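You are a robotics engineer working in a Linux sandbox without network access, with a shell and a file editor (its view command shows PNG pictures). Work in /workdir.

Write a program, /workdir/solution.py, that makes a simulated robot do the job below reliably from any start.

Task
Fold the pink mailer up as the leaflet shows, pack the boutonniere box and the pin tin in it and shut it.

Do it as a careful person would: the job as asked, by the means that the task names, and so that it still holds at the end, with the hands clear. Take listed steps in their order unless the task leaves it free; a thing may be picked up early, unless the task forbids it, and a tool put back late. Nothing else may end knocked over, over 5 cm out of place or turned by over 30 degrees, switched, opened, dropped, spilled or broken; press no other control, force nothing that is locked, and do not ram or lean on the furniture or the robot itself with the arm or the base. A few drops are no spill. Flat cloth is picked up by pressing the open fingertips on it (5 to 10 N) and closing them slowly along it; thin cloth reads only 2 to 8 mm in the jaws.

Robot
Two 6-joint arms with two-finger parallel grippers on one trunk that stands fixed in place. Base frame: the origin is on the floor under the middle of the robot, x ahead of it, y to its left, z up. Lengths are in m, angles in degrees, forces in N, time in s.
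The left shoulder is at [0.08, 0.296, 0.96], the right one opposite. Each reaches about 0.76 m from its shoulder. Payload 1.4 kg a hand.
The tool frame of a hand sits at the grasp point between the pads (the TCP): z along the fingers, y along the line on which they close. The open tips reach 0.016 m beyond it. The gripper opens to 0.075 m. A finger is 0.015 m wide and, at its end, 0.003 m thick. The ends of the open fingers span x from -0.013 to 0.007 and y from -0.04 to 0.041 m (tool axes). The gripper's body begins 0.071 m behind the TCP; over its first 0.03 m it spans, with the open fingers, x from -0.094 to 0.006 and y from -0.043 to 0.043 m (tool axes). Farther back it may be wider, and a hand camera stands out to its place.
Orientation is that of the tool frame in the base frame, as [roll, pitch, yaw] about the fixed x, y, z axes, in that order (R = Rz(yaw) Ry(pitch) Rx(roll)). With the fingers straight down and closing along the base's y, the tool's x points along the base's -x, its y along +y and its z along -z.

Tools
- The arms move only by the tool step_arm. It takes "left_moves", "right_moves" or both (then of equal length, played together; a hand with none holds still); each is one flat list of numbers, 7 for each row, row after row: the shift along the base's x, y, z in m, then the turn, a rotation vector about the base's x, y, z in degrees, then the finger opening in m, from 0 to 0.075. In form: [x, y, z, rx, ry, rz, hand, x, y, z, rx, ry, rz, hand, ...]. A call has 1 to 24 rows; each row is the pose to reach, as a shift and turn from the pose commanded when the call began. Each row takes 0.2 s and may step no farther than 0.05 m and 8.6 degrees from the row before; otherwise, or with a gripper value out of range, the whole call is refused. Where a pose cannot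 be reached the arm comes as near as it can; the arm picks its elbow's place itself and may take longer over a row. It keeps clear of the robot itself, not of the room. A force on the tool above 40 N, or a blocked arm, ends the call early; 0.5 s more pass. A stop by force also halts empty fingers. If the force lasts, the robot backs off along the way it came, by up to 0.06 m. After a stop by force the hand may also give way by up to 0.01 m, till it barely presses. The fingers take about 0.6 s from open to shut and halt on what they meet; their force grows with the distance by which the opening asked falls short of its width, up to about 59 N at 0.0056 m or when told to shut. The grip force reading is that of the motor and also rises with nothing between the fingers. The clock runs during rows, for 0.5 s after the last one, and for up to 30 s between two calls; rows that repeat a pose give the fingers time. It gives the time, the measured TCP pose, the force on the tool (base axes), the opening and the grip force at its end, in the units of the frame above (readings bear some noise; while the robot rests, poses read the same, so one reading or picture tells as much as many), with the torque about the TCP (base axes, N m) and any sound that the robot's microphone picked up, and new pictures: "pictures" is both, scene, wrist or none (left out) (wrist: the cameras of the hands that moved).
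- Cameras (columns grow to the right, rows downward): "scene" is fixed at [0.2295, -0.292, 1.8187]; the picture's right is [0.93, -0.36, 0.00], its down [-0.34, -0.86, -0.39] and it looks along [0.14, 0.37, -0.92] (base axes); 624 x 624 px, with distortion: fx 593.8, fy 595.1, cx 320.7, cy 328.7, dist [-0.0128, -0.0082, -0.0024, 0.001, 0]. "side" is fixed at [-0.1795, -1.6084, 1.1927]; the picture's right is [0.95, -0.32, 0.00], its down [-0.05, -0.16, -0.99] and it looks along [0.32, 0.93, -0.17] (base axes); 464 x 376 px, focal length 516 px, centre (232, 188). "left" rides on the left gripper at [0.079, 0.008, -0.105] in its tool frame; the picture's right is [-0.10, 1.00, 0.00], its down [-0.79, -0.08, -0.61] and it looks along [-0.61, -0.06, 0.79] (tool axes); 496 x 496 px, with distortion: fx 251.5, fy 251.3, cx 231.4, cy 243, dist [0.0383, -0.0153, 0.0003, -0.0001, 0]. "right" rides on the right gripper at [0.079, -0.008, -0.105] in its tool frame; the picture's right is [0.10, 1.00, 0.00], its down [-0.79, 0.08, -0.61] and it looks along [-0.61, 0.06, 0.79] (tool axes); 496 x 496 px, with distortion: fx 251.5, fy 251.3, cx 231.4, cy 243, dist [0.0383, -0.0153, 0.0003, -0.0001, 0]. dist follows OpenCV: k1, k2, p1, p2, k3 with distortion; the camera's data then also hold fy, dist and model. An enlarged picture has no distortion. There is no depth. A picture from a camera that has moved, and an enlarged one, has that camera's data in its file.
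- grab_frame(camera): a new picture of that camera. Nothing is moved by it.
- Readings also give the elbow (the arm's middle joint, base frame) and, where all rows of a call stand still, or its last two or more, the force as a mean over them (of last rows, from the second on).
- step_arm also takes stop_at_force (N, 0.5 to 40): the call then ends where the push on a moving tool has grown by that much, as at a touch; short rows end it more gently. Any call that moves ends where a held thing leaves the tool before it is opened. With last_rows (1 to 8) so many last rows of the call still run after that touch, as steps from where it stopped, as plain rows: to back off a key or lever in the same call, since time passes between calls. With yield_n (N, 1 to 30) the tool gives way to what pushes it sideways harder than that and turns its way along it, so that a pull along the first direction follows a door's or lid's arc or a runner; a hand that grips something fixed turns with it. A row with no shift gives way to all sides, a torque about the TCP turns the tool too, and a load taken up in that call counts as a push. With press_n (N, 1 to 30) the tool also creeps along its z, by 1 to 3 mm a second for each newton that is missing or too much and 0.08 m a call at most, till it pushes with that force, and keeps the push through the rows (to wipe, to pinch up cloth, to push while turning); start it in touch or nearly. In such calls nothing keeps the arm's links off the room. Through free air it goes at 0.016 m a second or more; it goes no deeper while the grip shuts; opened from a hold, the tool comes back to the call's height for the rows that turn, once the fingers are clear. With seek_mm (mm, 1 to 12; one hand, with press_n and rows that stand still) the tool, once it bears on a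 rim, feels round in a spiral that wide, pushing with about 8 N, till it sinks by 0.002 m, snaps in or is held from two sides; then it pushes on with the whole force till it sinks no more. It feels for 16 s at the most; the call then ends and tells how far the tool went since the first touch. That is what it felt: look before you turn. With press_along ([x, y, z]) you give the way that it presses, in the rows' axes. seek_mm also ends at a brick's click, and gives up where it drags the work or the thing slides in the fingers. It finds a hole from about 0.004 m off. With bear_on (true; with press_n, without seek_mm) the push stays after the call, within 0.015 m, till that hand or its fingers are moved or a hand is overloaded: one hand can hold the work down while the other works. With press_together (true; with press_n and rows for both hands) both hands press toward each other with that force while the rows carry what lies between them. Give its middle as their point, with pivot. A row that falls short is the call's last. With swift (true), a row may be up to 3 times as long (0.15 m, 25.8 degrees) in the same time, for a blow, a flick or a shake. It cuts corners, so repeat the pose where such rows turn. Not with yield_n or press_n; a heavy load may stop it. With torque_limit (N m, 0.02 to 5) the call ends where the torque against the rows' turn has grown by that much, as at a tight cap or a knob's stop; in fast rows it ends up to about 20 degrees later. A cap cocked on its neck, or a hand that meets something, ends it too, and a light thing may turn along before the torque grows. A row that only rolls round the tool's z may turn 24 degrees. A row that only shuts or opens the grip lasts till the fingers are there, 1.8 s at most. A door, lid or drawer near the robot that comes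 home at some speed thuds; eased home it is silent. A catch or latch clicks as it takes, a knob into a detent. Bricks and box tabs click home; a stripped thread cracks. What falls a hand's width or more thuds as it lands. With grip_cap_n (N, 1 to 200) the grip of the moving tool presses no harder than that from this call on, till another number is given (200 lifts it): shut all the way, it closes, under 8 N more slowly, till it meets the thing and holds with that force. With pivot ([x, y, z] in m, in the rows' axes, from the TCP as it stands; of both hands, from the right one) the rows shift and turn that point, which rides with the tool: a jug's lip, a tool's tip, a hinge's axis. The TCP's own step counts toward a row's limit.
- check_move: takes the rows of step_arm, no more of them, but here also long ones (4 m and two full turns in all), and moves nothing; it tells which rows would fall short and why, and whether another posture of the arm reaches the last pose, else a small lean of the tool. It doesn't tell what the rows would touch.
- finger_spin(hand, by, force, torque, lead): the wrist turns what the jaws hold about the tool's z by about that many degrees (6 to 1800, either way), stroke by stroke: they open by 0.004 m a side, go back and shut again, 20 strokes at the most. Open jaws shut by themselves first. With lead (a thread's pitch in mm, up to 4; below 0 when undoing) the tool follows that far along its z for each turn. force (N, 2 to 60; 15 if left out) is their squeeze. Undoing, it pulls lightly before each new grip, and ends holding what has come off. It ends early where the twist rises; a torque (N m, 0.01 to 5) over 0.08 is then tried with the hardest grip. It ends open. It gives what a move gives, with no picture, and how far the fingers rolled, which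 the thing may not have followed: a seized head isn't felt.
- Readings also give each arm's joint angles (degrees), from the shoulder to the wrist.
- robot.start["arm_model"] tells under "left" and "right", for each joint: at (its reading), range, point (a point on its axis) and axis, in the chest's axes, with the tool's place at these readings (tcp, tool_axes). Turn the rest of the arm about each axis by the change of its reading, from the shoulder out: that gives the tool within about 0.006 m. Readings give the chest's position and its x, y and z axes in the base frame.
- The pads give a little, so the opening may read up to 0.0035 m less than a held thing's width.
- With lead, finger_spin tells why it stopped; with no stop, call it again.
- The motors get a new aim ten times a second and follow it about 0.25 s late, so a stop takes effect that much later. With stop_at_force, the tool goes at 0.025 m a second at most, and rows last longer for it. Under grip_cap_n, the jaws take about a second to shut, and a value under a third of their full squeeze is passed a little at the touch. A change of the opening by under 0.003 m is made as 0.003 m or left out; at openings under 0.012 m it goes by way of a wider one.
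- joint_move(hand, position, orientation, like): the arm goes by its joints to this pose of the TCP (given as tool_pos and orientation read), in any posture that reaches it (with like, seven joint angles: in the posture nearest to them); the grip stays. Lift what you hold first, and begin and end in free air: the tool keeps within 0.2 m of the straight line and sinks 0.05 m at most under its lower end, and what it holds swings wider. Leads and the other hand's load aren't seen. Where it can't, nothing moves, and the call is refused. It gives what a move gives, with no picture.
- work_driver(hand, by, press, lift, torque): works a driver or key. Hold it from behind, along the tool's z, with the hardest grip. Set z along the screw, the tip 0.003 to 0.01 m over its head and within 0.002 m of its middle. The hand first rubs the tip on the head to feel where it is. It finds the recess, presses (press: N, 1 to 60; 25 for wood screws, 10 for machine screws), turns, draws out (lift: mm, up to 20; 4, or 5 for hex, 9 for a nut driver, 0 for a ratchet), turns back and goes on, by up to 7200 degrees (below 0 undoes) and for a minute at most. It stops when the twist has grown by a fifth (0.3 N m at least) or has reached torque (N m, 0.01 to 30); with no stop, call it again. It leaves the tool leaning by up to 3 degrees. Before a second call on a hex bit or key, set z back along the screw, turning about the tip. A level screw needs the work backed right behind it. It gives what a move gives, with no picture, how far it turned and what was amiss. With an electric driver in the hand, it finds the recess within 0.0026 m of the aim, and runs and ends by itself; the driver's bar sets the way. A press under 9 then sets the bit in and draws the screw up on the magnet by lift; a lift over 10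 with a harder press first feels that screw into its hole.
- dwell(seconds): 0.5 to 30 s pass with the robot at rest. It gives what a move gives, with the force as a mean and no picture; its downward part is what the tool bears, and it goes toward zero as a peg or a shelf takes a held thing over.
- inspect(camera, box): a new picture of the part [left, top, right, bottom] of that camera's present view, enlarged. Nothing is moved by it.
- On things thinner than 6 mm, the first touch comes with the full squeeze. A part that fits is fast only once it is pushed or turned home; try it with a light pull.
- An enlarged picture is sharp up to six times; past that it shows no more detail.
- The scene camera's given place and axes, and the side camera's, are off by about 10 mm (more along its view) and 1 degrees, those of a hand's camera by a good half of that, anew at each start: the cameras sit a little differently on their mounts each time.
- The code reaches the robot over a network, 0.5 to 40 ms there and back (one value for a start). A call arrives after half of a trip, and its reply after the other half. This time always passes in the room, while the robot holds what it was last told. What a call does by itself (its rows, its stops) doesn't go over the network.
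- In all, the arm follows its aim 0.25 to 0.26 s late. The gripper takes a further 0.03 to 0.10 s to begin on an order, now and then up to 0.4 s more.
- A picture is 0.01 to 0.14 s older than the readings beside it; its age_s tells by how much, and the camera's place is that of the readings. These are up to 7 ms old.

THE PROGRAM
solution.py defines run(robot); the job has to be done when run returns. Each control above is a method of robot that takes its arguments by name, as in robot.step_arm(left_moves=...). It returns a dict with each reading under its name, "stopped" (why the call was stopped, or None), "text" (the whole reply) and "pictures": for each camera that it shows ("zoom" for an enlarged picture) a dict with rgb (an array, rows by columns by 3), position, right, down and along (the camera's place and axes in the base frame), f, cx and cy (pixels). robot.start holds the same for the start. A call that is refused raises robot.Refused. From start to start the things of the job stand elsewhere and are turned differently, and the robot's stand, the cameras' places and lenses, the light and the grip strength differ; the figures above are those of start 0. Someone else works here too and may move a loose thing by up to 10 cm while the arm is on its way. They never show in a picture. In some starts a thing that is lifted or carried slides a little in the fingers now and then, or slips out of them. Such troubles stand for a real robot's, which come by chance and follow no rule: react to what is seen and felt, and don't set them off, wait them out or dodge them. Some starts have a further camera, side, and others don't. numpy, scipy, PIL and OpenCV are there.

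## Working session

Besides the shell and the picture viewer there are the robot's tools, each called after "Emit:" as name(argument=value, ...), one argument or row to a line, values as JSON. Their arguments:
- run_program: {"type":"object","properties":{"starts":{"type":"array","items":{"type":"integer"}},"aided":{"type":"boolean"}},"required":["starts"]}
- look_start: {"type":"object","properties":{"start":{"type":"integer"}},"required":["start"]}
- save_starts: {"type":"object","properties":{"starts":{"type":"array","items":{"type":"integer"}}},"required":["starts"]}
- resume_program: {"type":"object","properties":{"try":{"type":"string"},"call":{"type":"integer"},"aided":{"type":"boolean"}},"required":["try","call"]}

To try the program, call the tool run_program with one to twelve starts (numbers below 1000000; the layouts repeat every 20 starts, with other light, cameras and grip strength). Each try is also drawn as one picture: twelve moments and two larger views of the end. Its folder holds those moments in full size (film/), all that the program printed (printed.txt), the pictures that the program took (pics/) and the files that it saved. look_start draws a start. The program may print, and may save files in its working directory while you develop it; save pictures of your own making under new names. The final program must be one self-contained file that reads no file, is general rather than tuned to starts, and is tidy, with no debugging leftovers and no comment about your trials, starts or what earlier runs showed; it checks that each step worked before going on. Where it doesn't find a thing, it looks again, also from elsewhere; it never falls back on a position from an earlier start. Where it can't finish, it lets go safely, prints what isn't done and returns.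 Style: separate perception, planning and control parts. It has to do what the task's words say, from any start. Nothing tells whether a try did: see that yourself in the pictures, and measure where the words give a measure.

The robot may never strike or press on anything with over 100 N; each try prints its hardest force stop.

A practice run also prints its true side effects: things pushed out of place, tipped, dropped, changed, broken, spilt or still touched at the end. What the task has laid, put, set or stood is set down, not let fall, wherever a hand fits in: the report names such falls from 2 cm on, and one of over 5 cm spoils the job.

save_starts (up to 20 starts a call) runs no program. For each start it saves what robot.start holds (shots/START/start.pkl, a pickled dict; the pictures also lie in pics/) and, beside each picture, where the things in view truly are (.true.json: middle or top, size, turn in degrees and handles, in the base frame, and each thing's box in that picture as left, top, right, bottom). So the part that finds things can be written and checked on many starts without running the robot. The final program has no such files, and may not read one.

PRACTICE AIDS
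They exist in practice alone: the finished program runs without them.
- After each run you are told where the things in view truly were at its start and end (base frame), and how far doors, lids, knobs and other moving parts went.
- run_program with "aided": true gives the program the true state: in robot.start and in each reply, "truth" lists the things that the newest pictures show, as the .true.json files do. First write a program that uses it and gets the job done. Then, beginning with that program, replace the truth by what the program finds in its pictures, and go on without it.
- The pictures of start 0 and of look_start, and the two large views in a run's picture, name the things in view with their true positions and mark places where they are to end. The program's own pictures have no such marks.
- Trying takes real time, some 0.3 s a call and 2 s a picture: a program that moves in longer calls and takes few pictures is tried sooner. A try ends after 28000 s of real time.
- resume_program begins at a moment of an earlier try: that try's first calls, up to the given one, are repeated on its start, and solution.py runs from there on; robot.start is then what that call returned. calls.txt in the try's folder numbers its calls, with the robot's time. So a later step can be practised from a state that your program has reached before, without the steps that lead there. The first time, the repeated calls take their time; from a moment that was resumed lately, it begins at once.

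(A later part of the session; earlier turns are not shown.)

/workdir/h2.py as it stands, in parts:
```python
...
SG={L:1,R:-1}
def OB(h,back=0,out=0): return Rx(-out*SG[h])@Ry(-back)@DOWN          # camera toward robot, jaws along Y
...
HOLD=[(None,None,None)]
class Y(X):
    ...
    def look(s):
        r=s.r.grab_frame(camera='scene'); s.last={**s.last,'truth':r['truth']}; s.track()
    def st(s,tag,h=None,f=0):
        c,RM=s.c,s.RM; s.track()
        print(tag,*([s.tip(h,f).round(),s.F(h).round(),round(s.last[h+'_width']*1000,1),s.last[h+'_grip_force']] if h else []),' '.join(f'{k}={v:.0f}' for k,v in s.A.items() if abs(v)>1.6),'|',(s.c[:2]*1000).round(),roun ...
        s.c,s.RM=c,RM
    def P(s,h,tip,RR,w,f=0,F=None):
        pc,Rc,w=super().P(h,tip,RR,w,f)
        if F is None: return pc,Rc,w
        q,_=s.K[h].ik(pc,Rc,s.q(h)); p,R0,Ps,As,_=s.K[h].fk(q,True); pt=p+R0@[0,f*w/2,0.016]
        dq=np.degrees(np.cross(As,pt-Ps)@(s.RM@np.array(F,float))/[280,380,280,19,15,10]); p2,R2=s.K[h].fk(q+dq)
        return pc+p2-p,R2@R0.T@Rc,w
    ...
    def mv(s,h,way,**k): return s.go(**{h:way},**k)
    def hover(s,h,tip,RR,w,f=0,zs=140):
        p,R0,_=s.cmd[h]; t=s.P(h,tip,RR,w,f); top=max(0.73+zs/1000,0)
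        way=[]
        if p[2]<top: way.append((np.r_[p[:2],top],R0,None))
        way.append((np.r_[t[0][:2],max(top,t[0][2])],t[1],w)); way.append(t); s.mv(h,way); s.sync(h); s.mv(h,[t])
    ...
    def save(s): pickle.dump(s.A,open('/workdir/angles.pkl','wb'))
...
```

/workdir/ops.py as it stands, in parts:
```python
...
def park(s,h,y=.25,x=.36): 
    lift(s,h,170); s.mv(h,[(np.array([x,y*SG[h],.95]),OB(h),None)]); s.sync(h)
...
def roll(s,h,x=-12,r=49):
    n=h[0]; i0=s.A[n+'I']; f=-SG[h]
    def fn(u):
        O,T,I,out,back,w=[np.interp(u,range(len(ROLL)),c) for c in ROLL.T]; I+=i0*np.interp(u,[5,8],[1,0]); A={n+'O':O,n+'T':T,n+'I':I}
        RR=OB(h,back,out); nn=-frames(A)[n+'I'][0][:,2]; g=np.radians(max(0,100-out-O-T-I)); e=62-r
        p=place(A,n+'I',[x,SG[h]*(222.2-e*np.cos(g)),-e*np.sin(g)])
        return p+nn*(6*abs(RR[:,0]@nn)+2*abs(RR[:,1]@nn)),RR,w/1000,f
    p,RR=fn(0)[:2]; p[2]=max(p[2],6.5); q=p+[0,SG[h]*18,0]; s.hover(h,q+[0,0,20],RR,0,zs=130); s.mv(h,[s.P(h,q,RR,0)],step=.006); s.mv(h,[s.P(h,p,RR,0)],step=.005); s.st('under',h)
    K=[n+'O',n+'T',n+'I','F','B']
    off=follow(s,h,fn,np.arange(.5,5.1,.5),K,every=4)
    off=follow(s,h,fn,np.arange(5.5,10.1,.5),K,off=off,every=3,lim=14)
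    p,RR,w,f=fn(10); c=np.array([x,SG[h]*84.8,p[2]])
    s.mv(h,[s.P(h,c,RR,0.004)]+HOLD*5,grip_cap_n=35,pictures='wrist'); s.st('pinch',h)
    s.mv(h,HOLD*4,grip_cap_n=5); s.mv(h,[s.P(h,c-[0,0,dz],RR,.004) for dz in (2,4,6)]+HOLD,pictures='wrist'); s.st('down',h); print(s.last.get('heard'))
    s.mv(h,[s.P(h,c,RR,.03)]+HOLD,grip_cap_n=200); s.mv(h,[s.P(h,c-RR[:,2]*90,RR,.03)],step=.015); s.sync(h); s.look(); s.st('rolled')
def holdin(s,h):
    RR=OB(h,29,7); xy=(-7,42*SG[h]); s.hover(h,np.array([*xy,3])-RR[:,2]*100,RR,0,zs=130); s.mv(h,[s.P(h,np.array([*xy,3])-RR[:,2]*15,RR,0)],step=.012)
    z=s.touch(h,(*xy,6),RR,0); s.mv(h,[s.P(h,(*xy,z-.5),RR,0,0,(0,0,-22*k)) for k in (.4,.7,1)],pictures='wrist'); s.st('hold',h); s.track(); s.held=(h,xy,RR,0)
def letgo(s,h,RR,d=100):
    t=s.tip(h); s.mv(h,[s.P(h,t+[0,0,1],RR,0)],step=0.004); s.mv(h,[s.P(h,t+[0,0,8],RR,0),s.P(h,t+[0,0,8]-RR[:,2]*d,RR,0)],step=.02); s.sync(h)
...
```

```bash
cd /workdir; cat h2.py model.py exp.py lib.py
```

```text
from exp import *
from model import *
L,R='left','right'
SG={L:1,R:-1}
def OB(h,back=0,out=0): return Rx(-out*SG[h])@Ry(-back)@DOWN          # camera toward robot, jaws along Y
def OS(h,out=0,back=0): return Ry(-back)@Rx(-out*SG[h])@Rz(-90*SG[h])@DOWN  # camera outboard, jaws along X
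HOLD=[(None,None,None)]
class Y(X):
    def __init__(s,robot):
        s.A={}
        try: s.A=pickle.load(open('/workdir/angles.pkl','rb')) if robot.start['t']>0 else {}
        except Exception: pass
        super().__init__(robot)
    def track(s):
        T={short(k).replace('lid','L').replace('pink mailer','base'):v for k,v in truth(s.last).items()}
        for k,v in T.items():
            if 'now' in v and k in PAN: s.A[k]=v['now']
        ks=[k for k in T if k in PAN and all(c in T for c in chain(k))]
        if len(ks)<2: return
        ref=lambda k:{'lW':(176.5,101),'rW':(176.5,-101),'lI':(0,192),'rI':(0,-192)}.get(k,(np.sign(centre(k)[0])*87.7,np.sign(centre(k)[1])*110) if k[-1]=='E' else centre(k)[:2])
        A=np.array([place(s.A,k,[*ref(k),1.5])[:2] for k in ks])/1000; B=np.array([T[k]['centre'][:2] for k in ks])
        a=A-A.mean(0); b=B-B.mean(0); th=np.arctan2((a[:,0]*b[:,1]-a[:,1]*b[:,0]).sum(),(a*b).sum()); s.RM=Rz(np.degrees(th))
        s.c=np.r_[B.mean(0)-s.RM[:2,:2]@A.mean(0),0.73]
    def look(s):
        r=s.r.grab_frame(camera='scene'); s.last={**s.last,'truth':r['truth']}; s.track()
    def st(s,tag,h=None,f=0):
        c,RM=s.c,s.RM; s.track()
        print(tag,*([s.tip(h,f).round(),s.F(h).round(),round(s.last[h+'_width']*1000,1),s.last[h+'_grip_force']] if h else []),' '.join(f'{k}={v:.0f}' for k,v in s.A.items() if abs(v)>1.6),'|',(s.c[:2]*1000).round(),round(np.degrees(np.arctan2(s.RM[1,0],s.RM[0,0])),1))
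        s.c,s.RM=c,RM
    def P(s,h,tip,RR,w,f=0,F=None):
        pc,Rc,w=super().P(h,tip,RR,w,f)
        if F is None: return pc,Rc,w
        q,_=s.K[h].ik(pc,Rc,s.q(h)); p,R0,Ps,As,_=s.K[h].fk(q,True); pt=p+R0@[0,f*w/2,0.016]
        dq=np.degrees(np.cross(As,pt-Ps)@(s.RM@np.array(F,float))/[280,380,280,19,15,10]); p2,R2=s.K[h].fk(q+dq)
        return pc+p2-p,R2@R0.T@Rc,w
    def sync(s,h): s.cmd[h][0],s.cmd[h][1]=s.pose(h)
    def touch(s,h,tip,RR,w,f=0):
        x,y,z=tip; s.sync(h); s.mv(h,[s.P(h,(x,y,z+4),RR,w,f)],step=0.008); f0=s.F(h)[2]
        for dz in np.arange(2,-10,-1.5):
            s.mv(h,[s.P(h,(x,y,z+dz),RR,w,f)])
            if s.F(h)[2]>f0+4.5: break
        return s.tip(h,f)[2]
    def hold(s,h,xy,RR,F=18,w=0):
        s.hover(h,(*xy,22),RR,w); z=s.touch(h,(*xy,3+6*abs(RR[2,0])),RR,w)
        s.mv(h,[s.P(h,(*xy,z-.5),RR,w,0,(0,0,-F*k)) for k in (.4,.7,1)]); s.st('hold',h); s.track(); s.held=(h,xy,RR,w)
    def unhold(s):
        h,xy,RR,w=s.held; s.track(); t=s.tip(h); s.mv(h,[s.P(h,t+[0,0,1],RR,w)],step=0.004); s.mv(h,[s.P(h,t+[0,0,20],RR,w),s.P(h,t+[0,0,130],RR,w)]); s.sync(h)
    def mv(s,h,way,**k): return s.go(**{h:way},**k)
    def hover(s,h,tip,RR,w,f=0,zs=140):
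        p,R0,_=s.cmd[h]; t=s.P(h,tip,RR,w,f); top=max(0.73+zs/1000,0)
        way=[]
        if p[2]<top: way.append((np.r_[p[:2],top],R0,None))
        way.append((np.r_[t[0][:2],max(top,t[0][2])],t[1],w)); way.append(t); s.mv(h,way); s.sync(h); s.mv(h,[t])
    def press(s,h,tip,RR,w,f=0,F=13):
        x,y,z=tip; s.mv(h,[s.P(h,(x,y,z+6),RR,w,f)],step=0.01); f0=s.F(h)[2]
        for dz in (1,-1,-3,-5,-7,-9,-11,-13):
            s.mv(h,[s.P(h,(x,y,z+dz),RR,w,f)],step=0.003)
            if s.F(h)[2]>F: break
        return z+dz
    def drag(s,h,goal,head):
        s.track(); RR=OS(h,10); s.hover(h,(0,0,25),RR,0.075); z=s.press(h,(0,0,3),RR,0.075,F=9)
        c0,R0=s.c.copy(),s.RM.copy(); d=logR(Rz(head)@R0.T); n=int(max(np.linalg.norm(np.r_[goal,.73]-c0)/0.015,abs(d[2])/4))+1; way=[]
        for k in range(1,n+1):
            s.c=c0+(np.r_[goal,.73]-c0)*k/n; s.RM=rv(d*k/n)@R0; way.append(s.P(h,(0,0,z),RR,0.075))
        s.mv(h,way+HOLD); s.mv(h,[s.P(h,(0,0,40),RR,0.075)],step=0.01); s.track(); s.st('drag')
    def prise(s,h,inner,u,R0,amax=30,cap=10,a0=-1.5,F=11):
        """inner: (x,y) of inner pad; u: outward unit dir"""
        u=np.array([*u,0.]); ax=np.cross(u,[0,0,1]); f=-np.sign(R0[:,1]@u); O=lambda a: rv(ax*a)@R0
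        low=lambda a: 6*abs(O(a)[2,0])
        s.hover(h,(*inner,25),O(a0),.075,f); z=s.press(h,(*inner,3+low(0)),O(a0),.075,f,F)
        T=lambda a,w,wc: (*s.P(h,(*inner,z),O(a),w,f)[:2],wc)
        s.mv(h,[T(a0,.071,.055)]+HOLD*5,grip_cap_n=cap); w=s.last[h+'_width']; s.st('close',h,f)
        s.mv(h,[T(a,w-a*4e-5,.045) for a in np.arange(a0+3,amax+1,3.5)]); s.st('rot',h,f)
        s.mv(h,[T(amax,.07,.075)]+HOLD,grip_cap_n=200); s.mv(h,[s.P(h,(*inner,z+50),O(amax*.6),.075,f)],step=0.015); s.st('rel')
    def save(s): pickle.dump(s.A,open('/workdir/angles.pkl','wb'))
def cloud(w):
    """gripper surface points, mm, tool axes, origin at the tip centre"""
    P=[]
    for d in np.r_[0:30:3,30:106:5]:
        fl=np.interp(d,[0,40,58],[6,46,94]); th=np.interp(d,[0,28,70],[2,7,25])
        for x in np.linspace(-fl,6,max(3,int(fl/8))):
            for s in (1,-1): P+=[(x,s*w/2,-d),(x,s*(w/2+th),-d)]
    for d in (80,92,105): P+=[(x,y,-d) for x in np.linspace(-94,6,8) for y in np.linspace(-41,41,7)]
    for d in range(110,260,15): P+=[(-44+32*np.cos(a),32*np.sin(a),-d) for a in np.arange(0,6.2,.6)]
    P+=[(x,0,-145) for x in range(0,70,10)]+[(x,y,-d) for x in (65,85,105) for y in (-20,0,20) for d in (118,135,152)]
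    return np.array(P,float)
def inpoly(poly,p):
    a=np.array(poly); b=np.roll(a,-1,0); x,y=p[:,:1],p[:,1:2]
    return (((a[:,1]>y)!=(b[:,1]>y))&(x<a[:,0]+(y-a[:,1])*(b[:,0]-a[:,0])/(b[:,1]-a[:,1]+1e-12))).sum(1)%2==1
def behind(A,k,uv,RR,w=0,f=0,ks=None,side=-1):
    """tip position at which the gripper just touches panels ks from the underside (side=-1), tip over uv of panel k"""
    Fr=frames(A); C=(cloud(w*1000)-[0,f*w*500,0])@RR.T; tip=place(A,k,[*uv,1.5]); n=Fr[k][0][:,2]*side; best=0
    for kk in ks or [k]:
        Rk,t=Fr[kk]; loc=(C+tip-t)@Rk; m=inpoly(PAN[kk][3],loc[:,:2])
        if f: m&=(cloud(w*1000)[:,1]*f>0)
        if m.any(): best=max(best,(1.5-side*(loc[m,2]-1.5)).max())
    return tip+n*best
from lib import *
T2=1.5
def mir(poly): return poly+[(x,-y) for x,y in poly[::-1]]
# name: (parent, hinge point (x,y), outward direction, polygon)
PAN={'base':(None,(0,0),(1,0),[(56.4,88.3),(-56.4,88.3),(-56.4,-88.3),(56.4,-88.3)]),
 'F':('base',(-56.4,0),(-1,0),mir([(-56.4,85),(-121,85)])),
 'B':('base',(56.4,0),(1,0),mir([(56.4,85),(121.9,85)])),
 'L':('B',(121.9,0),(1,0),mir([(121.9,77.3),(231.8,77.3)])),
 'K':('L',(231.8,0),(1,0),mir([(231.8,72.4),(270,72.4),(280,69.7),(287.3,62.4),(290,52.4)]))}
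EAR=[(59.2,85),(119.2,85),(117.3,112),(103,137),(63.3,137),(59.2,133)]
for n,s in (('l',1),('r',-1)):
    f=lambda poly,a=1:[(a*x,s*y) for x,y in poly]
    PAN[n+'FE']=('F',(0,85*s),(0,s),f(EAR,-1)); PAN[n+'BE']=('B',(0,85*s),(0,s),f(EAR))
    PAN[n+'O']=('base',(0,88.3*s),(0,s),f([(57.7,88.3),(57.7,153.3),(-57.7,153.3),(-57.7,88.3)]))
    PAN[n+'T']=(n+'O',(0,153.3*s),(0,s),f([(53.6,153.3),(53.6,160.3),(-53.6,160.3),(-53.6,153.3)]))
    PAN[n+'I']=(n+'T',(0,160.3*s),(0,s),f([(53.6,160.3),(50.6,222.2),(-50.6,222.2),(-53.6,160.3)]))
    PAN[n+'W']=('L',(0,77.3*s),(0,s),f([(224.5,77.3),(204.5,132.8),(170.5,132.8),(146.5,115.8),(136.7,105.3),(129.6,94.7),(125.8,84.3),(124.5,77.3)]))
def frames(A):
    F={}
    for k,(par,h,d,_) in PAN.items():
        if par is None: F[k]=(np.eye(3),np.zeros(3)); continue
        h=np.array([*h,T2]); R=rv(np.cross([*d,0],[0,0,1])*A.get(k,0)); Rp,tp=F[par]
        F[k]=(Rp@R,tp+Rp@(h-R@h))
    return F
def place(A,k,p):
    R,t=frames(A)[k]; return np.array(p,float)@R.T+t
def centre(k):
    P=np.array(PAN[k][3]); return np.r_[(P.min(0)+P.max(0))/2,T2]
def chain(k): return [] if k=='base' else chain(PAN[k][0])+[k]
from vis0 import *
from tips import tip_offset
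def skew(t): return np.array([[0,-t[2],t[1]],[t[2],0,-t[0]],[-t[1],t[0],0]])
def feats(K,q,pc=None):
    p,R,Ps,As,Ts=K.fk(q,True); pc=p if pc is None else pc
    Js=np.vstack([np.cross(As,pc-Ps).T,As.T])
    com=[(Ps[1]+Ps[2])/2,(Ps[2]+Ps[3])/2,(Ps[3]+Ps[4])/2,Ps[5],p+R@[-0.04,0,-0.1]]; ms=[1.2,1.0,0.4,0.4,0.6]
    G=np.array([sum(ms[k]*np.cross(com[k]-Ps[j],[0,0,-9.8])@As[j] for k in range(max(j-1,0),5)) for j in range(6)])
    M=np.zeros((6,6)); M[:3,:3]=R; M[3:,3:]=R
    B=np.eye(6); B[:3,3:]=-skew(pc-Ps[0])
    return np.hstack([M,Js,Js*G*0.3,B*([.1]*3+[.3]*3)])
def makecal(sn):
    res=pickle.load(open(f'fit{sn}.pkl','rb')); st,out=pickle.load(open(f'runs/011_start{sn}/cal.pkl','rb')); cal={}
    for h in ('left','right'):
        K=Kin(st,h); A=[];b=[]
        for hh,r,c,c2,n,m,C in res:
            if hh!=h: continue
            q=np.array(r[h+'_joint angles'])[J]; pc=np.array(c['position']); e=np.r_[c2['position']-pc,np.radians(logR(camR(c2).T@camR(c)))]
            W=np.linalg.cholesky(np.linalg.inv(C+np.diag([1e-3]*3+[3e-3]*3)**2)).T; A.append(W@feats(K,q,pc)); b.append(W@e)
        A=np.array(A);b=np.array(b); w=np.ones(len(A)); sg=np.r_[[.005]*3,[.01]*3,[0.03]*18]
        for it in range(4):
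            x=np.linalg.lstsq(np.vstack([(A*w[:,None,None]).reshape(-1,24),np.diag(1/sg)]),np.r_[(b*w[:,None]).ravel(),np.zeros(24)],rcond=None)[0]
            w=1/np.sqrt(1+((b-A@x)**2).sum(1)/6)
        O=[tip_offset(r['pictures'][h],np.array(r[h+'_tool_pos']),rpy(r[h+'_orientation']),r[h+'_width']) for hh,r in out if hh==h]
        cal[h]=(x,np.median([o for o in O if o is not None],0))
    pickle.dump(cal,open(f'cal{sn}.pkl','wb'))
class X(Bot):
    """true-frame control in mailer coordinates (mm), tip = fingertip centre"""
    def __init__(s,robot):
        super().__init__(robot); sn=startno(); s.st0=pickle.load(open(f'/workdir/shots/{sn}/start.pkl','rb'))
        s.cal=pickle.load(open(f'/workdir/cal{sn}.pkl','rb')); s.K={h:Kin(s.st0,h) for h in s.cal}
        cwd=os.getcwd(); os.chdir('/workdir'); s.c,s.RM=exactM(sn); os.chdir(cwd); s.c0,s.RM0=s.c.copy(),s.RM.copy(); s.T0=truth({'truth':__import__('json').load(open(f'/workdir/shots/{sn}/pics/000_scene.true.json'))['things']})['pink mailer']
        s.T={}; s.track()
    def track(s):
        m=truth(s.last).get('pink mailer')
        if m: s.c=s.c0+np.r_[np.array(m['centre'][:2])-s.T0['centre'][:2],0]; s.RM=Rz(m['yaw']-s.T0['yaw'])@s.RM0
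    def W(s,x,y,z): return s.c+s.RM@np.array([x,y,z])/1000
    def true(s,h,p,R,q):
        x,t=s.cal[h]; m=np.array([0.079,0.008 if h=='left' else -0.008,-0.105]); pc=p+R@m
        e=feats(s.K[h],q,pc)@x; R2=rv(np.degrees(e[3:]))@R
        return pc+e[:3]-R2@(m+t),R2
    def q(s,h): return np.array(s.last[h+'_joint angles'])[J]
    def P(s,h,tip,RR,w,f=0):
        """f=-1/+1: the pad of the finger on that side of tool y; 0: centre"""
        R=s.RM@RR; p=s.W(*tip)-R@[0,f*w/2,0.016]; pc,Rc=p,R; q=s.q(h)
        for it in range(3):
            q,e=s.K[h].ik(pc,Rc,q); pt,Rt=s.true(h,pc,Rc,q); pc=pc+p-pt; Rc=R@Rt.T@Rc
        if e>2e-3: print('IK',h,np.round(tip),round(e,3),q.round())
        return (pc,Rc,w)
    def tip(s,h,f=0):
        p,R=s.true(h,*s.pose(h),s.q(h)); return s.RM.T@(p+R@[0,f*s.last[h+'_width']/2,0.016]-s.c)*1000
    def F(s,h): return s.RM.T@np.array(s.last[h+'_wrist_force'])
    def st(s,tag,h=None,f=0):
        print(tag,*([s.tip(h,f).round(1),s.F(h).round()] if h else []),state(s.last).split('|')[0])
    def side(s,m,half): return zoom_at(s.r,'side',s.st0['pictures']['side'],s.W(*m),half)
    def scene(s,m,half):
        r=zoom_at(s.r,'scene',s.st0['pictures']['scene'],s.W(*m),half)
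        return r
if __name__=='__main__':
    makecal(3); makecal(14)
import numpy as np, pickle, time, re
np.set_printoptions(suppress=True,linewidth=160)
from scipy.spatial.transform import Rotation as Rot
def rv(v): return Rot.from_rotvec(np.radians(v)).as_matrix()
def Rx(a): return rv([a,0,0])
def Ry(a): return rv([0,a,0])
def Rz(a): return rv([0,0,a])
def rpy(o): return Rot.from_euler('xyz',o,degrees=True).as_matrix()
def torpy(R): return Rot.from_matrix(R).as_euler('xyz',degrees=True)
def logR(R): return np.degrees(Rot.from_matrix(R).as_rotvec())
DOWN=np.diag([-1.,1,-1])
J=[0,1,3,4,5,6]
class Kin:
    def __init__(s,start,side):
        m=start['arm_model'][side]
        s.q0=np.array(m['at'])[J]; s.lim=np.array(m['range'])[J]
        s.P=np.array(m['point'])[J]+[0,0,0.96]; s.A=np.array(m['axis'])[J]; s.A/=np.linalg.norm(s.A,axis=1)[:,None]
        s.p0=np.array(m['tcp'])+[0,0,0.96]; s.R0=Rot.from_matrix(np.array(m['tool_axes']).T).as_matrix()
    def fk(s,q,full=False):
        R=np.eye(3); t=np.zeros(3); Ps=[];As=[];Ts=[]
        for i in range(6):
            Ps.append(R@s.P[i]+t); As.append(R@s.A[i])
            Ri=rv(s.A[i]*(q[i]-s.q0[i]))
            t=t+R@(s.P[i]-Ri@s.P[i]); R=R@Ri; Ts.append((R,t))
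        if full: return R@s.p0+t,R@s.R0,np.array(Ps),np.array(As),Ts
        return R@s.p0+t,R@s.R0
    def ik(s,p,R,q=None):
        q=np.array(s.q0 if q is None else q,float)
        for it in range(60):
            pp,RR,Ps,As,_=s.fk(q,True)
            e=np.r_[p-pp,0.2*np.radians(logR(R@RR.T))]
            if np.linalg.norm(e)<1e-4: break
            Jm=np.vstack([np.cross(As,pp-Ps).T,0.2*As.T])
            dq=np.degrees(np.linalg.solve(Jm.T@Jm+1e-5*np.eye(6),Jm.T@e))
            dq*=min(1,20/np.abs(dq).max())
            q=np.clip(q+dq,s.lim[:,0],s.lim[:,1])
        return q,np.linalg.norm(e)
class Bot:
    def __init__(s,robot,cmd=None):
        s.r=robot; s.last=robot.start; s.log=[]
        s.cmd=cmd or {h:[np.array(s.last[h+'_tool_pos']),rpy(s.last[h+'_orientation']),min(0.075,s.last[h+'_width'])] for h in ('left','right')}
    def pose(s,h): return np.array(s.last[h+'_tool_pos']),rpy(s.last[h+'_orientation'])
    def dense(s,h,way,step,ang):
        p,R,w=s.cmd[h]; out=[]
        for (p1,R1,w1) in way:
            p1=p if p1 is None else np.array(p1,float); R1=R if R1 is None else R1; w1=w if w1 is None else w1
            d=logR(R1@R.T); n=max(1,int(np.ceil(max(np.linalg.norm(p1-p)/step,np.linalg.norm(d)/ang))))
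            for k in range(1,n+1): out.append((p+(p1-p)*k/n,rv(d*k/n)@R,w+(w1-w)*k/n))
            p,R,w=p1,R1,w1
        return out
    def go(s,left=None,right=None,step=0.04,ang=8,pictures=None,**kw):
        D={h:s.dense(h,w,step,ang) for h,w in (('left',left),('right',right)) if w}
        n=max(len(d) for d in D.values())
        for h in D: D[h]+= [D[h][-1]]*(n-len(D[h]))
        for i in range(0,n,24):
            a={}
            for h in D:
                p,R,w=s.cmd[h]
                a[h+'_moves']=[float(x) for (p1,R1,w1) in D[h][i:i+24] for x in (*(p1-p),*logR(R1@R.T),min(0.075,max(0,w1)))]
            if pictures and i+24>=n: a['pictures']=pictures
            r=s.r.step_arm(**a,**kw); s.last=r
            for h in D: s.cmd[h]=list(D[h][i:i+24][-1])
            odd=[l for l in r['text'].split('\n') if not re.match(r'(t:|left_|right_|chest|stops so far|left joints allow|right joints allow)',l)]
            if odd: print('NOTE',' / '.join(odd)[:160])
            if r['stopped'] or any('row ' in l for l in odd):
                for h in D: s.cmd[h][0],s.cmd[h][1]=s.pose(h)
                break
        return r
    def show(s,h,tag=''):
        p,R=s.pose(h); c=s.cmd[h]
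        print(tag,h,'t',s.last['t'],'p',np.round(p,4),'err',np.round((p-c[0])*1000,1),'rot',np.round(logR(R@c[1].T),1),'F',s.last[h+'_wrist_force'],'w',s.last[h+'_width'],'g',s.last[h+'_grip_force'])
def truth(r): return {t['name'].replace('pink mailer ',''):t for t in r.get('truth',[])}
import cv2
def camR(c): return np.array([c['right'],c['down'],c['along']],float)
def project(c,P):
    d=(np.atleast_2d(P)-np.array(c['position']))@camR(c).T
    x=d[:,0]/d[:,2]; y=d[:,1]/d[:,2]
    if 'dist' in c:
        k1,k2,p1,p2,k3=c['dist']; r=x*x+y*y; g=1+k1*r+k2*r*r+k3*r**3
        x,y=x*g+2*p1*x*y+p2*(r+2*x*x),y*g+p1*(r+2*y*y)+2*p2*x*y
    return np.c_[c['cx']+c['f']*x,c['cy']+c.get('fy',c['f'])*y]
def zoom_at(robot,cam,c,P,half):
    u,v=project(c,P)[0]; H,W=c['rgb'].shape[:2]; hv=half*H/W
    u=np.clip(u,half,W-half); v=np.clip(v,hv,H-hv)
    return robot.inspect(camera=cam,box=[int(u-half),int(v-hv),int(u+half),int(v+hv)])
def Mframe(T):
    m=T['pink mailer']; return np.array(m['centre'][:2]+[0.73]),Rz(m['yaw']+90)
import os,re
def startno(): return int(re.search(r'start(\d+)',os.getcwd()).group(1))
SH={'outer wall':'O','inner wall':'I','wall top':'T','front ear':'FE','back ear':'BE','lid wing':'W','front wall':'F','back wall':'B','tuck flap':'K','left ':'l','right ':'r'}
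def short(k):
    for a,b in SH.items(): k=k.replace(a,b)
    return k
def state(r):
    T=truth(r); m=T.get('pink mailer',{})
    return ' '.join(f"{short(k)}={v['now']:.0f}" for k,v in sorted(T.items()) if 'now' in v and abs(v['now'])>0.4)+f" | {m.get('centre')} {m.get('yaw')} {m.get('tilt')}"
def tcp(tip,R): return tip-R@[0,0,0.016]
```

Emit:
resume_program(
  try="041_start3",
  call=390,
  aided=true,
)

```text
start 3: the program ran to its end; ended at 753 s after 117 calls; force stops 0; side effects: none; picture: runs/042_start3/film.png
truly, at the start (base frame, m): pink mailer middle [0.357, -0.023, 0.731], turned -95.0 degrees; boutonniere box middle [0.467, -0.245, 0.742], turned 132.0 degrees; pink mailer inside top [0.361, -0.023, 0.733], turned -95.0 degrees; pin tin middle [0.489, 0.353, 0.739], turned 49.0 degrees; pink mailer left wall top middle [0.371, 0.134, 0.731], turned to 0.0 degrees (shut 90.0, open 0.0); pink mailer left inner wall middle [0.374, 0.169, 0.731], turned to 0.0 degrees (shut 90.0, open 0.0); pink mailer left outer wall middle [0.368, 0.098, 0.731], turned to -0.0 degrees (shut 90.0, open 0.0); pink mailer left front ear middle [0.279, 0.095, 0.731], turned to -0.0 degrees (shut 90.0, open 0.0); pink mailer left back ear middle [0.454, 0.079, 0.731], turned to 0.0 degrees (shut 90.0, open 0.0); short cream rose middle [0.336, 0.383, 0.808], turned -90.0 degrees; short cream rose middle [0.246, 0.383, 0.808], turned -90.0 degrees; pink mailer front wall middle [0.269, -0.015, 0.731], turned to 0.0 degrees (shut 90.0, open 0.0); pink mailer left lid wing middle [0.542, 0.062, 0.731], turned to 0.0 degrees (shut 90.0, open 0.0); pink mailer back wall middle [0.446, -0.031, 0.731], turned to -0.0 degrees (shut 90.0, open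 0.0); short red rose middle [0.336, 0.459, 0.808], turned -90.0 degrees; pink mailer lid middle [0.533, -0.038, 0.731], turned to -0.0 degrees (shut 90.0, open 0.0)
truly, at the end (base frame, m): pink mailer middle [0.37, -0.008, 0.731], turned -89.0 degrees; boutonniere box middle [0.538, -0.221, 0.742], turned 134.0 degrees; pink mailer inside top [0.374, -0.007, 0.733], turned -89.0 degrees; pin tin middle [0.489, 0.353, 0.739], turned 49.0 degrees; short cream rose middle [0.336, 0.383, 0.808], turned -90.0 degrees; pink mailer right lid wing middle [0.432, -0.108, 0.852], turned to -0.0 degrees (shut 90.0, open 0.0); pink mailer left lid wing middle [0.432, 0.094, 0.851], turned to -8.9 degrees (shut 90.0, open 0.0); pink mailer right wall top middle [0.371, -0.093, 0.797], turned to 80.4 degrees (shut 90.0, open 0.0); pink mailer left inner wall middle [0.367, 0.184, 0.739], turned to 15.4 degrees (shut 90.0, open 0.0); short red rose middle [0.336, 0.459, 0.808], turned -90.0 degrees; pink mailer right outer wall middle [0.371, -0.096, 0.764], turned to 89.6 degrees (shut 90.0, open 0.0); pink mailer left wall top middle [0.368, 0.149, 0.732], turned to -1.4 degrees (shut 90.0, open 0.0); pink mailer right inner wall middle [0.371, -0.089, 0.766], turned to 98.9 degrees (shut 90.0, open 0.0); pink mailer tuck flap middle [0.433, -0.007, 0.935], turned to 1.2 degrees (shut 90.0, open 0.0); pink mailer left front ear middle [0.337, 0.079, 0.763], turned to 86.0 degrees (shut 90.0, open 0.0); short red rose middle [0.246, 0.459, 0.808], turned -90.0 degrees
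truly, parts that move: pink mailer left wall top turns from 90 (shut) to 0 (open) degrees: 0 at the start, -1.4 to 5.3 on the way, -1.4 at the end; pink mailer left inner wall turns from 90 (shut) to 0 (open) degrees: 0 at the start, -0.7 to 15.4 on the way, 15.4 at the end; pink mailer left outer wall turns from 90 (shut) to 0 (open) degrees: -0 at the start, -0.1 to 0.2 on the way, 0.1 at the end; pink mailer left front ear turns from 90 (shut) to 0 (open) degrees: -0 at the start, -0 to 92.1 on the way, 86 at the end; pink mailer left back ear turns from 90 (shut) to 0 (open) degrees: 0 at the start, 0 to 94 on the way, 93.9 at the end; pink mailer front wall turns from 90 (shut) to 0 (open) degrees: 0 at the start, 0 to 90.5 on the way, 90 at the end; pink mailer left lid wing turns from 90 (shut) to 0 (open) degrees: 0 at the start, -34.3 to 25.4 on the way, -8.9 at the end; pink mailer back wall turns from 90 (shut) to 0 (open) degrees: -0 at the start, -0 to 89.8 on the way, 88.5 at the end
hold [-12. -45.   4.] [-4. -2. 25.] 0.0 41.4 lFE=92 lBE=94 F=90 lW=25 B=90 rI=99 rBE=90 rFE=90 rO=90 rT=80 | [366.   6.] -0.8
0: lW=1 L=-3 B=88 e [1 1 1] off [ 4 -2  3]
1: lW=-34 L=-6 B=86 e [2 0 0] off [5 0 1]
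unwing lFE=92 lBE=94 F=90 lW=-9 B=88 rI=99 rBE=90 rFE=90 rO=90 rT=80 | [366.   6.] -0.9
lI up [-40. 154.   6.] [-1.  2.  3.] 57.0 0.0 lFE=92 lBE=94 F=90 lW=-9 B=88 rI=99 rBE=90 rFE=90 rO=90 rT=80 | [367.   4.] -0.1
dn lFE=92 lBE=94 F=90 lW=-9 B=88 rI=99 rBE=90 rFE=90 rO=90 rT=80 | [367.   4.] -0.0
lI up [-44. 160.   6.] [-1.  4.  8.] 57.9 0.1 lFE=92 lBE=94 F=90 lW=-9 B=88 rI=99 rBE=90 rFE=90 rO=90 rT=80 | [367.   3.] 0.0
dn lFE=92 lBE=94 F=90 lW=-9 B=88 rI=99 rBE=90 rFE=90 rO=90 rT=80 | [368.  -1.] 0.8
lI up [-34. 158.   6.] [1. 4. 9.] 57.6 0.0 lFE=92 lBE=94 F=90 lW=-9 B=88 rI=99 rBE=90 rFE=90 rO=90 rT=80 | [368.  -1.] 0.7
dn lFE=92 lBE=94 F=90 lW=-9 B=88 rI=99 rBE=90 rFE=90 rO=90 rT=80 | [368.  -4.] 1.1
hold [-10. -43.   4.] [-3. -2. 23.] 0.0 41.4 lFE=92 lBE=94 F=90 lW=-9 B=88 rI=99 rBE=90 rFE=90 rO=90 rT=80 | [368.  -4.] 1.1
under [-12. 222.   3.] [ 1. 15.  6.] 0.0 41.3 lFE=92 lBE=94 F=90 lW=-9 B=88 rI=99 rBE=90 rFE=90 rO=90 rT=80 | [369.  -4.] 1.1
2: lO=0 lT=-1 lI=15 F=90 B=88 e [ 1  3 -5] off [-1 -1  2] mv[ 1. -4.] -0
4: lO=0 lT=-1 lI=15 F=90 B=88 e [ 0 -1 -2] off [ 0 -1 -1] mv[ 1. -4.] -0
5: lO=0 lT=-1 lI=15 F=90 B=88 e [0 0 1] off [0 0 0] mv[ 1. -4.] -0
6: lO=0 lT=-1 lI=15 F=90 B=88 e [-1  1 -1] off [-1  1 -1] mv[ 1. -4.] -0
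8: lO=0 lT=-1 lI=15 F=90 B=88 e [1 2 1] off [-1  1 -1] mv[ 1. -4.] -0
10: lO=0 lT=-1 lI=15 F=90 B=88 e [ 1 -1  0] off [-2  1  0] mv[ 1. -4.] -0
10: lO=0 lT=-1 lI=15 F=90 B=88 e [ 0  1 -1] off [-2  2 -1] mv[ 1. -4.] -0
pinch [-14.  89.  17.] [ 1. -2.  0.] 4.5 0.8 lI=15 lFE=86 lBE=94 F=90 lW=-9 B=88 rI=99 rBE=90 rFE=90 rO=90 rT=80 | [370.  -8.] 0.8
NOTE left hand out of reach, approached as far as the arm can: row 2 (row 2: the arm would meet the other arm; short by 0.004 m and 0.0 degrees)
down [-14.  89.  17.] [ 0. -1.  1.] 4.5 0.6 lI=15 lFE=86 lBE=94 F=90 lW=-9 B=88 rI=99 rBE=90 rFE=90 rO=90 rT=80 | [370.  -8.] 0.8
None
rolled lI=15 lFE=86 lBE=94 F=90 lW=-9 B=88 rI=99 rBE=90 rFE=90 rO=90 rT=80 | [370.  -8.] 0.8
end lI=15 lFE=86 lBE=94 F=90 lW=-9 B=88 rI=99 rBE=90 rFE=90 rO=90 rT=80 | [370.  -8.] 0.7
```

View /workdir/runs/042_start3/film.png

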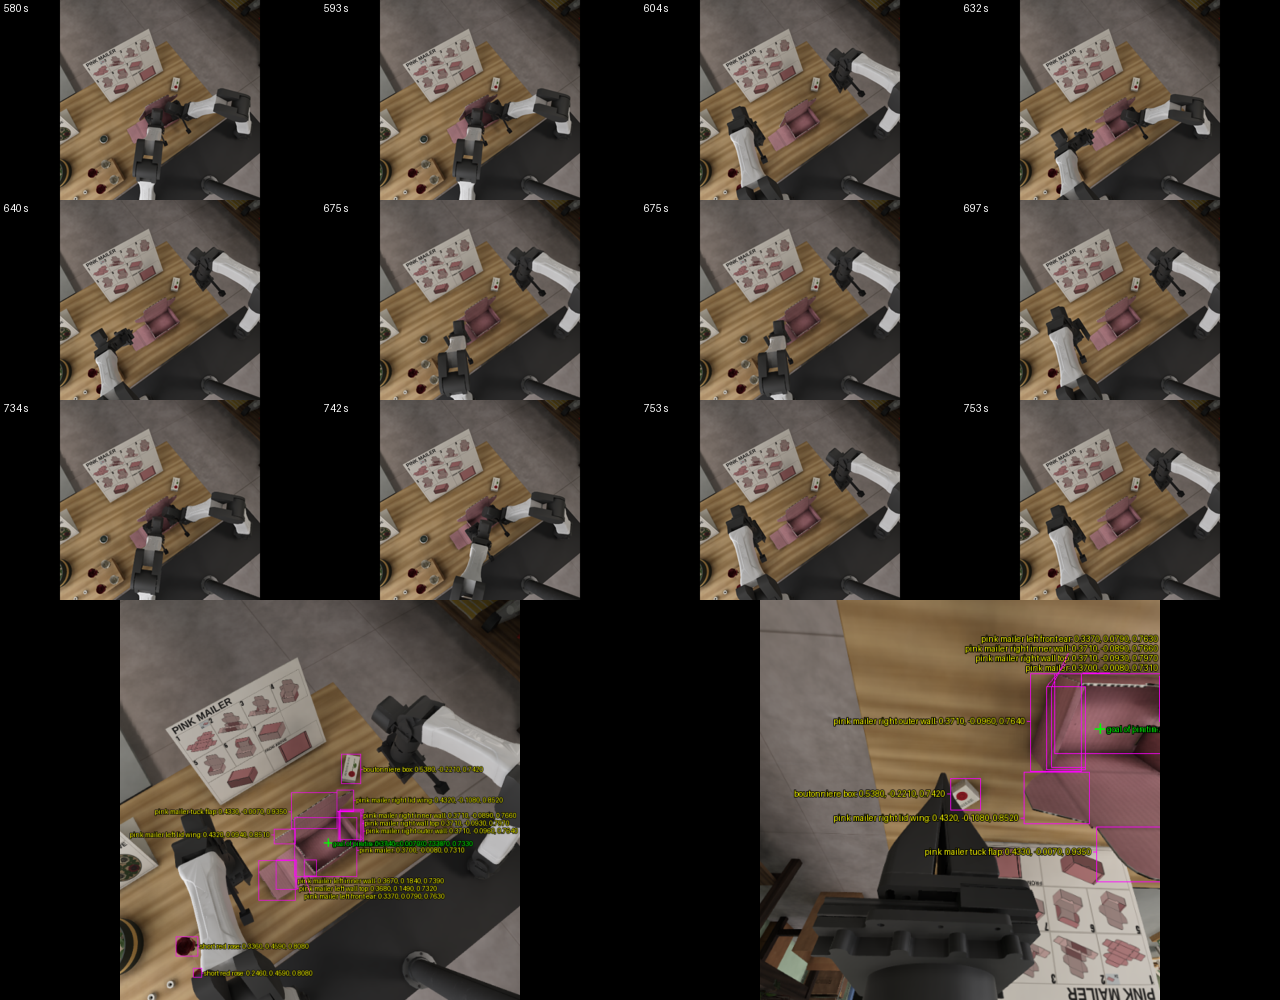

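```bash
cd /workdir; tail -12 runs/041_start3/printed.txt | cut -c1-200; ls runs/042_start3/pics | tr '\n' ' '; cat last.sh mont.py; cat clear.py search.py
```

```text
['stopped', 'text', 't', 'left_tool_pos', 'left_orientation', 'left_wrist_force', 'left_mean force', 'left_torque', 'left_width', 'left_grip_force', 'left_joint angles', 'left_elbow', 'right_tool_pos'
20 [-10. -85.  20.] [1. 0. 6.] 0.0087 22.2 90.0 69.2 110.8
12 [-10. -85.  20.] [-1. -1.  5.] 0.009 12.1 90.0 69.2 110.8
8 [-10. -85.  20.] [-2. -1.  5.] 0.009 12.1 90.0 69.3 110.8
5 [-10. -85.  20.] [1. 0. 5.] 0.0093 6.7 90.0 70.9 109.2
-2 [-10. -86.  18.] [-1. -1.  8.] 0.0093 6.6 89.8 78.4 101.9
NOTE heard: click, click
-4 [-10. -86.  17.] [-3. -2.  8.] 0.0093 7.4 89.8 80.4 99.9
-6 [-10. -86.  16.] [-2. -2.  9.] 0.0093 7.1 89.9 80.6 99.7
-9 [ -9. -86.  16.] [-2. -0.  9.] 0.0093 6.9 89.8 80.6 99.7
30 [-10. -86.  16.] [-3. -0. 11.] 0.0087 30.1 89.9 80.6 99.8
open [-11. -87.  20.] [ 0. -0. -1.] 0.0297 0.1 89.6 80.3 98.9
448_right.json 448_right.png 449_scene.json 449_scene.png 457_scene.json 457_scene.png 465_right.json 465_right.png 471_left.json 471_left.png 474_left.json 474_left.png 477_scene.json 477_scene.png 482_scene.json 482_scene.png 490_left.json 490_left.png 494_left.json 494_left.png 501_left.json 501_left.png 506_left.json 506_left.png 513_left.json 513_left.png 517_left.json 517_left.png 520_scene.json 520_scene.png 529_right.json 529_right.png 537_left.json 537_left.png 541_left.json 541_left.png 543_left.json 543_left.png 546_left.json 546_left.png 549_left.json 549_left.png 552_left.json 552_left.png 554_left.json 554_left.png 555_left.json 555_left.png 557_left.json 557_left.png 560_scene.json 560_scene.png 567_scene.json 567_scene.png #!/bin/bash
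# usage: last.sh cols size [glob]  -> montage of newest run's pictures
d=$(ls -d /workdir/runs/* | tail -1); cd $d/pics; python3 /workdir/mont.py /workdir/v/a.png $1 $2 $(ls ${3:-*}.png | grep -v ^000)
import sys
from PIL import Image, ImageDraw
out=sys.argv[1]; cols=int(sys.argv[2]); size=int(sys.argv[3]); fs=sys.argv[4:]
rows=(len(fs)+cols-1)//cols
W=Image.new('RGB',(size*cols,size*rows))
for i,f in enumerate(fs):
    im=Image.open(f).convert('RGB'); s=size/max(im.size); im=im.resize((int(im.size[0]*s),int(im.size[1]*s)),Image.LANCZOS)
    ImageDraw.Draw(im).text((3,3),f.split('/')[-1],fill=(255,255,0))
    W.paste(im,(size*(i%cols),size*(i//cols)))
W.save(out)
from h2 import *
def sdf(P,w):
    """P: points in tool axes, mm, origin tip centre"""
    x,y,d=P[:,0],np.abs(P[:,1]),-P[:,2]
    def box(*c):
        c=np.array(c); return np.where(c.max(0)>0,np.linalg.norm(np.maximum(c,0),axis=0),c.max(0))
    fl=np.interp(d,[0,40,58],[6,46,94]); th=np.interp(d,[0,28,70],[2,7,25])
    sl=np.where(d<40,.707,np.where(d<58,.35,1)); y1=y-w/2
    fin=box(x-6,(-x-fl)*sl,-y1,(y1-th)*.95,-d,d-82)
    return np.min([fin,box(x-6,-94-x,y-42,80-d,d-105),box(np.hypot(x+44,y)-32,105-d,d-260),box(-44-x,x-70,y-8,138-d,d-152),box(65-x,x-105,y-20,118-d,d-152)],0)
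PTS={}
for k,v in PAN.items():
    poly=np.array(v[3]); E=[]
    for a,b in zip(poly,np.roll(poly,-1,0)): E+=list(np.linspace(a,b,int(np.linalg.norm(b-a)/1.5)+2))
    g=np.mgrid[poly[:,0].min():poly[:,0].max():3,poly[:,1].min():poly[:,1].max():3].reshape(2,-1).T
    p=np.vstack([E,g[inpoly(poly,g)]]); PTS[k]=np.vstack([np.c_[p,np.full(len(p),z)] for z in (0,3)])
def gaps(A,tip,RR,w=0,f=0,lim=12):
    Fr=frames(A); c=np.array(tip,float)-RR@[0,f*w/2,0]; out={}
    for k,(Rk,t) in Fr.items():
        P=(PTS[k]@Rk.T+t-c)@RR; s=sdf(P,w); i=s.argmin()
        if s[i]<lim: out[k]=f'{s[i]:.0f}@d{-P[i,2]:.0f}'
    C=cloud(w)@RR.T+c
    if C[:,2].min()<lim: out['tab']=f'{C[:,2].min():.0f}'
    return out
def handgap(a,b):
    (t1,R1,w1),(t2,R2,w2)=a,b
    return min(sdf((cloud(w1)@R1.T+t1-np.array(t2))@R2,w2).min(),sdf((cloud(w2)@R2.T+t2-np.array(t1))@R1,w1).min())
def board(tip,RR,w,xc=413):
    c=cloud(w); C=c@RR.T+tip+[xc,0,730]; return (np.linalg.norm(np.maximum(np.c_[C[:,0]-150,np.abs(C[:,2]-848)-20],0),axis=1)-np.where(c[:,0]>20,10,35)).min()
ST=pickle.load(open('/workdir/shots/3/start.pkl','rb')); KK={h:Kin(ST,h) for h in (L,R)}
def ik(h,tip,RR):
    r=[ik1(h,tip,RR,x,y) for x,y in ((405,25*SG[h]),(445,-25*SG[h]))]
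    return min(r,key=lambda t:-1 if 'F' in t else float(t[1:]))
def ik1(h,tip,RR,xc,yc):
    K=KK[h]; p=(np.array(tip)+[xc,yc,730])/1000-RR@[0,0,.016]; q,e=K.ik(p,RR)
    return f"m{np.minimum(q-K.lim[:,0],K.lim[:,1]-q).min():.0f}"+(f' FAIL{e*1000:.0f}' if e>1e-3 else '')
def rep(tag,A,h,tip,RR,w=0,f=0,other=None):
    c=np.array(tip,float)-RR@[0,f*w/2,0]
    print(tag,np.round(tip).astype(int),ik(h,c,RR),f'bd{board(c,RR,w):.0f}',*( [f'hand{handgap((c,RR,w),other):.0f}'] if other else []),' '.join(f'{k}:{v}' for k,v in gaps(A,tip,RR,w,f).items()))
def rack(tip,RR,w,yc=0):
    C=cloud(w)@RR.T+tip+[415,yc,730]; return np.linalg.norm(np.maximum(np.c_[C[:,0]-420,352-C[:,1],C[:,2]-882],0),axis=1).min()
from clear import *
import itertools
def ORI(h,back,out,spin): return Rz(back*SG[h])@Rx(-out*SG[h])@Rz(-spin*SG[h])@DOWN
def pts(A,skip=(),near=None):
    Fr=frames(A); P=np.vstack([PTS[k][::3]@Rk.T+t for k,(Rk,t) in Fr.items() if k not in skip])
    return P if near is None else P[np.linalg.norm(P-near,axis=1)<280]
def tipfor(p,n,RR,w=0):
    """tip centre such that the tip's corner touches p; n = face normal toward the finger"""
    return p+n*(6*abs(RR[:,0]@n)+2*abs(RR[:,1]@n))
if __name__=='__main__':
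  import sys
  ear=sys.argv[1]; other=float(sys.argv[2]); sx=-1 if ear=='lFE' else 1
  H=(np.array([-10,-42,3.]),OB(R,29,7),0); G=list(itertools.product(range(-45,76,15),range(20,71,10),range(-105,106,15)))
  EPS=[-22,5,30,60,90,120,140,157]; S=[]
  for e in EPS:
    A=dict(F=85,B=85,lW=26,rBE=-10,rFE=-10,lI=0); A['lFE']=A['lBE']=other; A[ear]=e; Fr=frames(A)
    p=place(A,ear,[sx*(56.4+20),85+44,0]); n=-Fr[ear][0][:,2]; P=pts(A,[ear,'lO','base'],p); Q=PTS[ear]@Fr[ear][0].T+Fr[ear][1]; s=[]
    for g in G:
        RR=ORI(L,*g); t=tipfor(p,n,RR); q=(Q-t)@RR; m=-q[:,2]>10
        c=min(15,(sdf(q[m],0)*60/np.minimum(60,-q[m,2])).min()) if m.any() else 15
        if c>-3: c=min(c,sdf((P-t)@RR,0).min(),(cloud(0)@RR.T+t)[:,2].min()-3,board(t,RR,0)-10,rack(t,RR,0)-15)
        if c>-3: c=min(c,handgap((t,RR,0),H)-40)
        if c>-3:
            r=ik(L,t,RR); c=min(c,-20 if 'F' in r else float(r[1:])-8)
        s.append(c)
    S.append(np.array(s)); print(e,max(s))
  Rs=Rot.from_matrix([ORI(L,*g) for g in G]).as_quat(); D=np.degrees(2*np.arccos(np.clip(np.abs(Rs@Rs.T),0,1)))
  cost=lambda s: np.maximum(10-s,0)**2
  C=cost(S[0]); bp=[]
  for s in S[1:]:
    M=C[:,None]+D**2/60; bp.append(M.argmin(0)); C=M.min(0)+cost(s)
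  i=C.argmin(); path=[i]
  for b in bp[::-1]: i=b[i]; path.append(i)
  for e,i,s in zip(EPS,path[::-1],S): print(e,G[i],round(s[i],1))
```

```bash
cd /workdir; sed -n '525,534p' runs/042_start3/calls.txt | cut -c1-120; grep -h "|" runs/040_start3/printed.txt | tail -3 | cut -c1-200
cat >> ops.py <<'E'

def settle(s,h,p,RR,w=0,f=0,n=3):
    off=np.zeros(3); p=np.array(p,float)
    for i in range(n):
        s.mv(h,[s.P(h,p+off,RR,w,f)],step=.006); e=p-s.tip(h,f)
        if np.abs(e).max()<.7: break
        off+=.9*e
    return off
E
python3 - <<'E'
import re
s=open('/workdir/ops.py').read()
s=s.replace("""p[2]=max(p[2],6.5); q=p+[0,SG[h]*18,0]; s.hover(h,q+[0,0,20],RR,0,zs=130); s.mv(h,[s.P(h,q,RR,0)],step=.006); s.mv(h,[s.P(h,p,RR,0)],step=.005); s.st('under',h)""",
"""p[2]=max(p[2],8); q=p+[0,SG[h]*18,0]; s.hover(h,q+[0,0,20],RR,0,zs=130); o=settle(s,h,q+[0,0,3],RR); s.mv(h,[s.P(h,p+o+[0,0,1],RR,0)],step=.005); s.st('under',h); print(o.round())""")
s=s.replace("""s.mv(h,[s.P(h,c,RR,.03)]+HOLD,grip_cap_n=200); s.mv(h,[s.P(h,c-RR[:,2]*90,RR,.03)],step=.015)""","""s.mv(h,[s.P(h,c,RR,.02)]+HOLD,grip_cap_n=200); s.mv(h,[s.P(h,c-RR[:,2]*90,RR,.02)],step=.015)""")
open('/workdir/ops.py','w').write(s)
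import pickle
pickle.dump(dict(lFE=92,lBE=94,F=90,lW=-9,B=88,rI=99,rBE=90,rFE=90,rO=90,rT=80,lI=15,lT=-1,lO=0,L=0,K=0,rW=0),open('/workdir/angles.pkl','wb'))
E
cat > solution.py <<'E'
import sys,os; sys.path.insert(0,'/workdir')
from ops import *
def run(robot):
    b=Y(robot); b.look(); holdin(b,R); roll(b,L); park(b,L); letgo(b,R,OB(R,29,7)); park(b,R); b.look(); b.st('end'); b.save()
E
```

```text
pinch20 [-11. -79.  20.] [-0. -0.  6.] 22.8 15.3 lFE=92 lBE=94 F=90 lW=25 B=90 rI=74 rBE=90 rFE=90 rO=89 rT=90 | [393. -10.] -5.4
pinch35 [-10. -86.  20.] [0. 0. 8.] 8.7 30.9 lFE=92 lBE=94 F=90 lW=25 B=90 rI=111 rBE=90 rFE=90 rO=90 rT=69 | [393. -10.] -5.4
rolled lFE=92 lBE=94 F=90 lW=25 B=90 rI=107 rBE=90 rFE=90 rO=90 rT=70 | [393. -10.] -5.4
```

Emit:
resume_program(
  try="042_start3",
  call=520,
  aided=true,
)

```text
refused: call: 1 to 507 in that try
```

```bash
cd /workdir; grep -n -i "grab" runs/042_start3/calls.txt | tail -8 | cut -c1-120; sed -n '1,3p' runs/042_start3/calls.txt | cut -c1-200
```

```text
351:351 546.7 s grab_frame
391:391 593.0 s grab_frame
399:399 603.8 s grab_frame
419:419 632.4 s grab_frame
424:424 639.7 s grab_frame
461:461 697.0 s grab_frame
500:500 742.3 s grab_frame
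507:507 752.6 s grab_frame
1 1.2 s step_arm
2 1.2 s grab_frame
3 3.7 s step_arm
```

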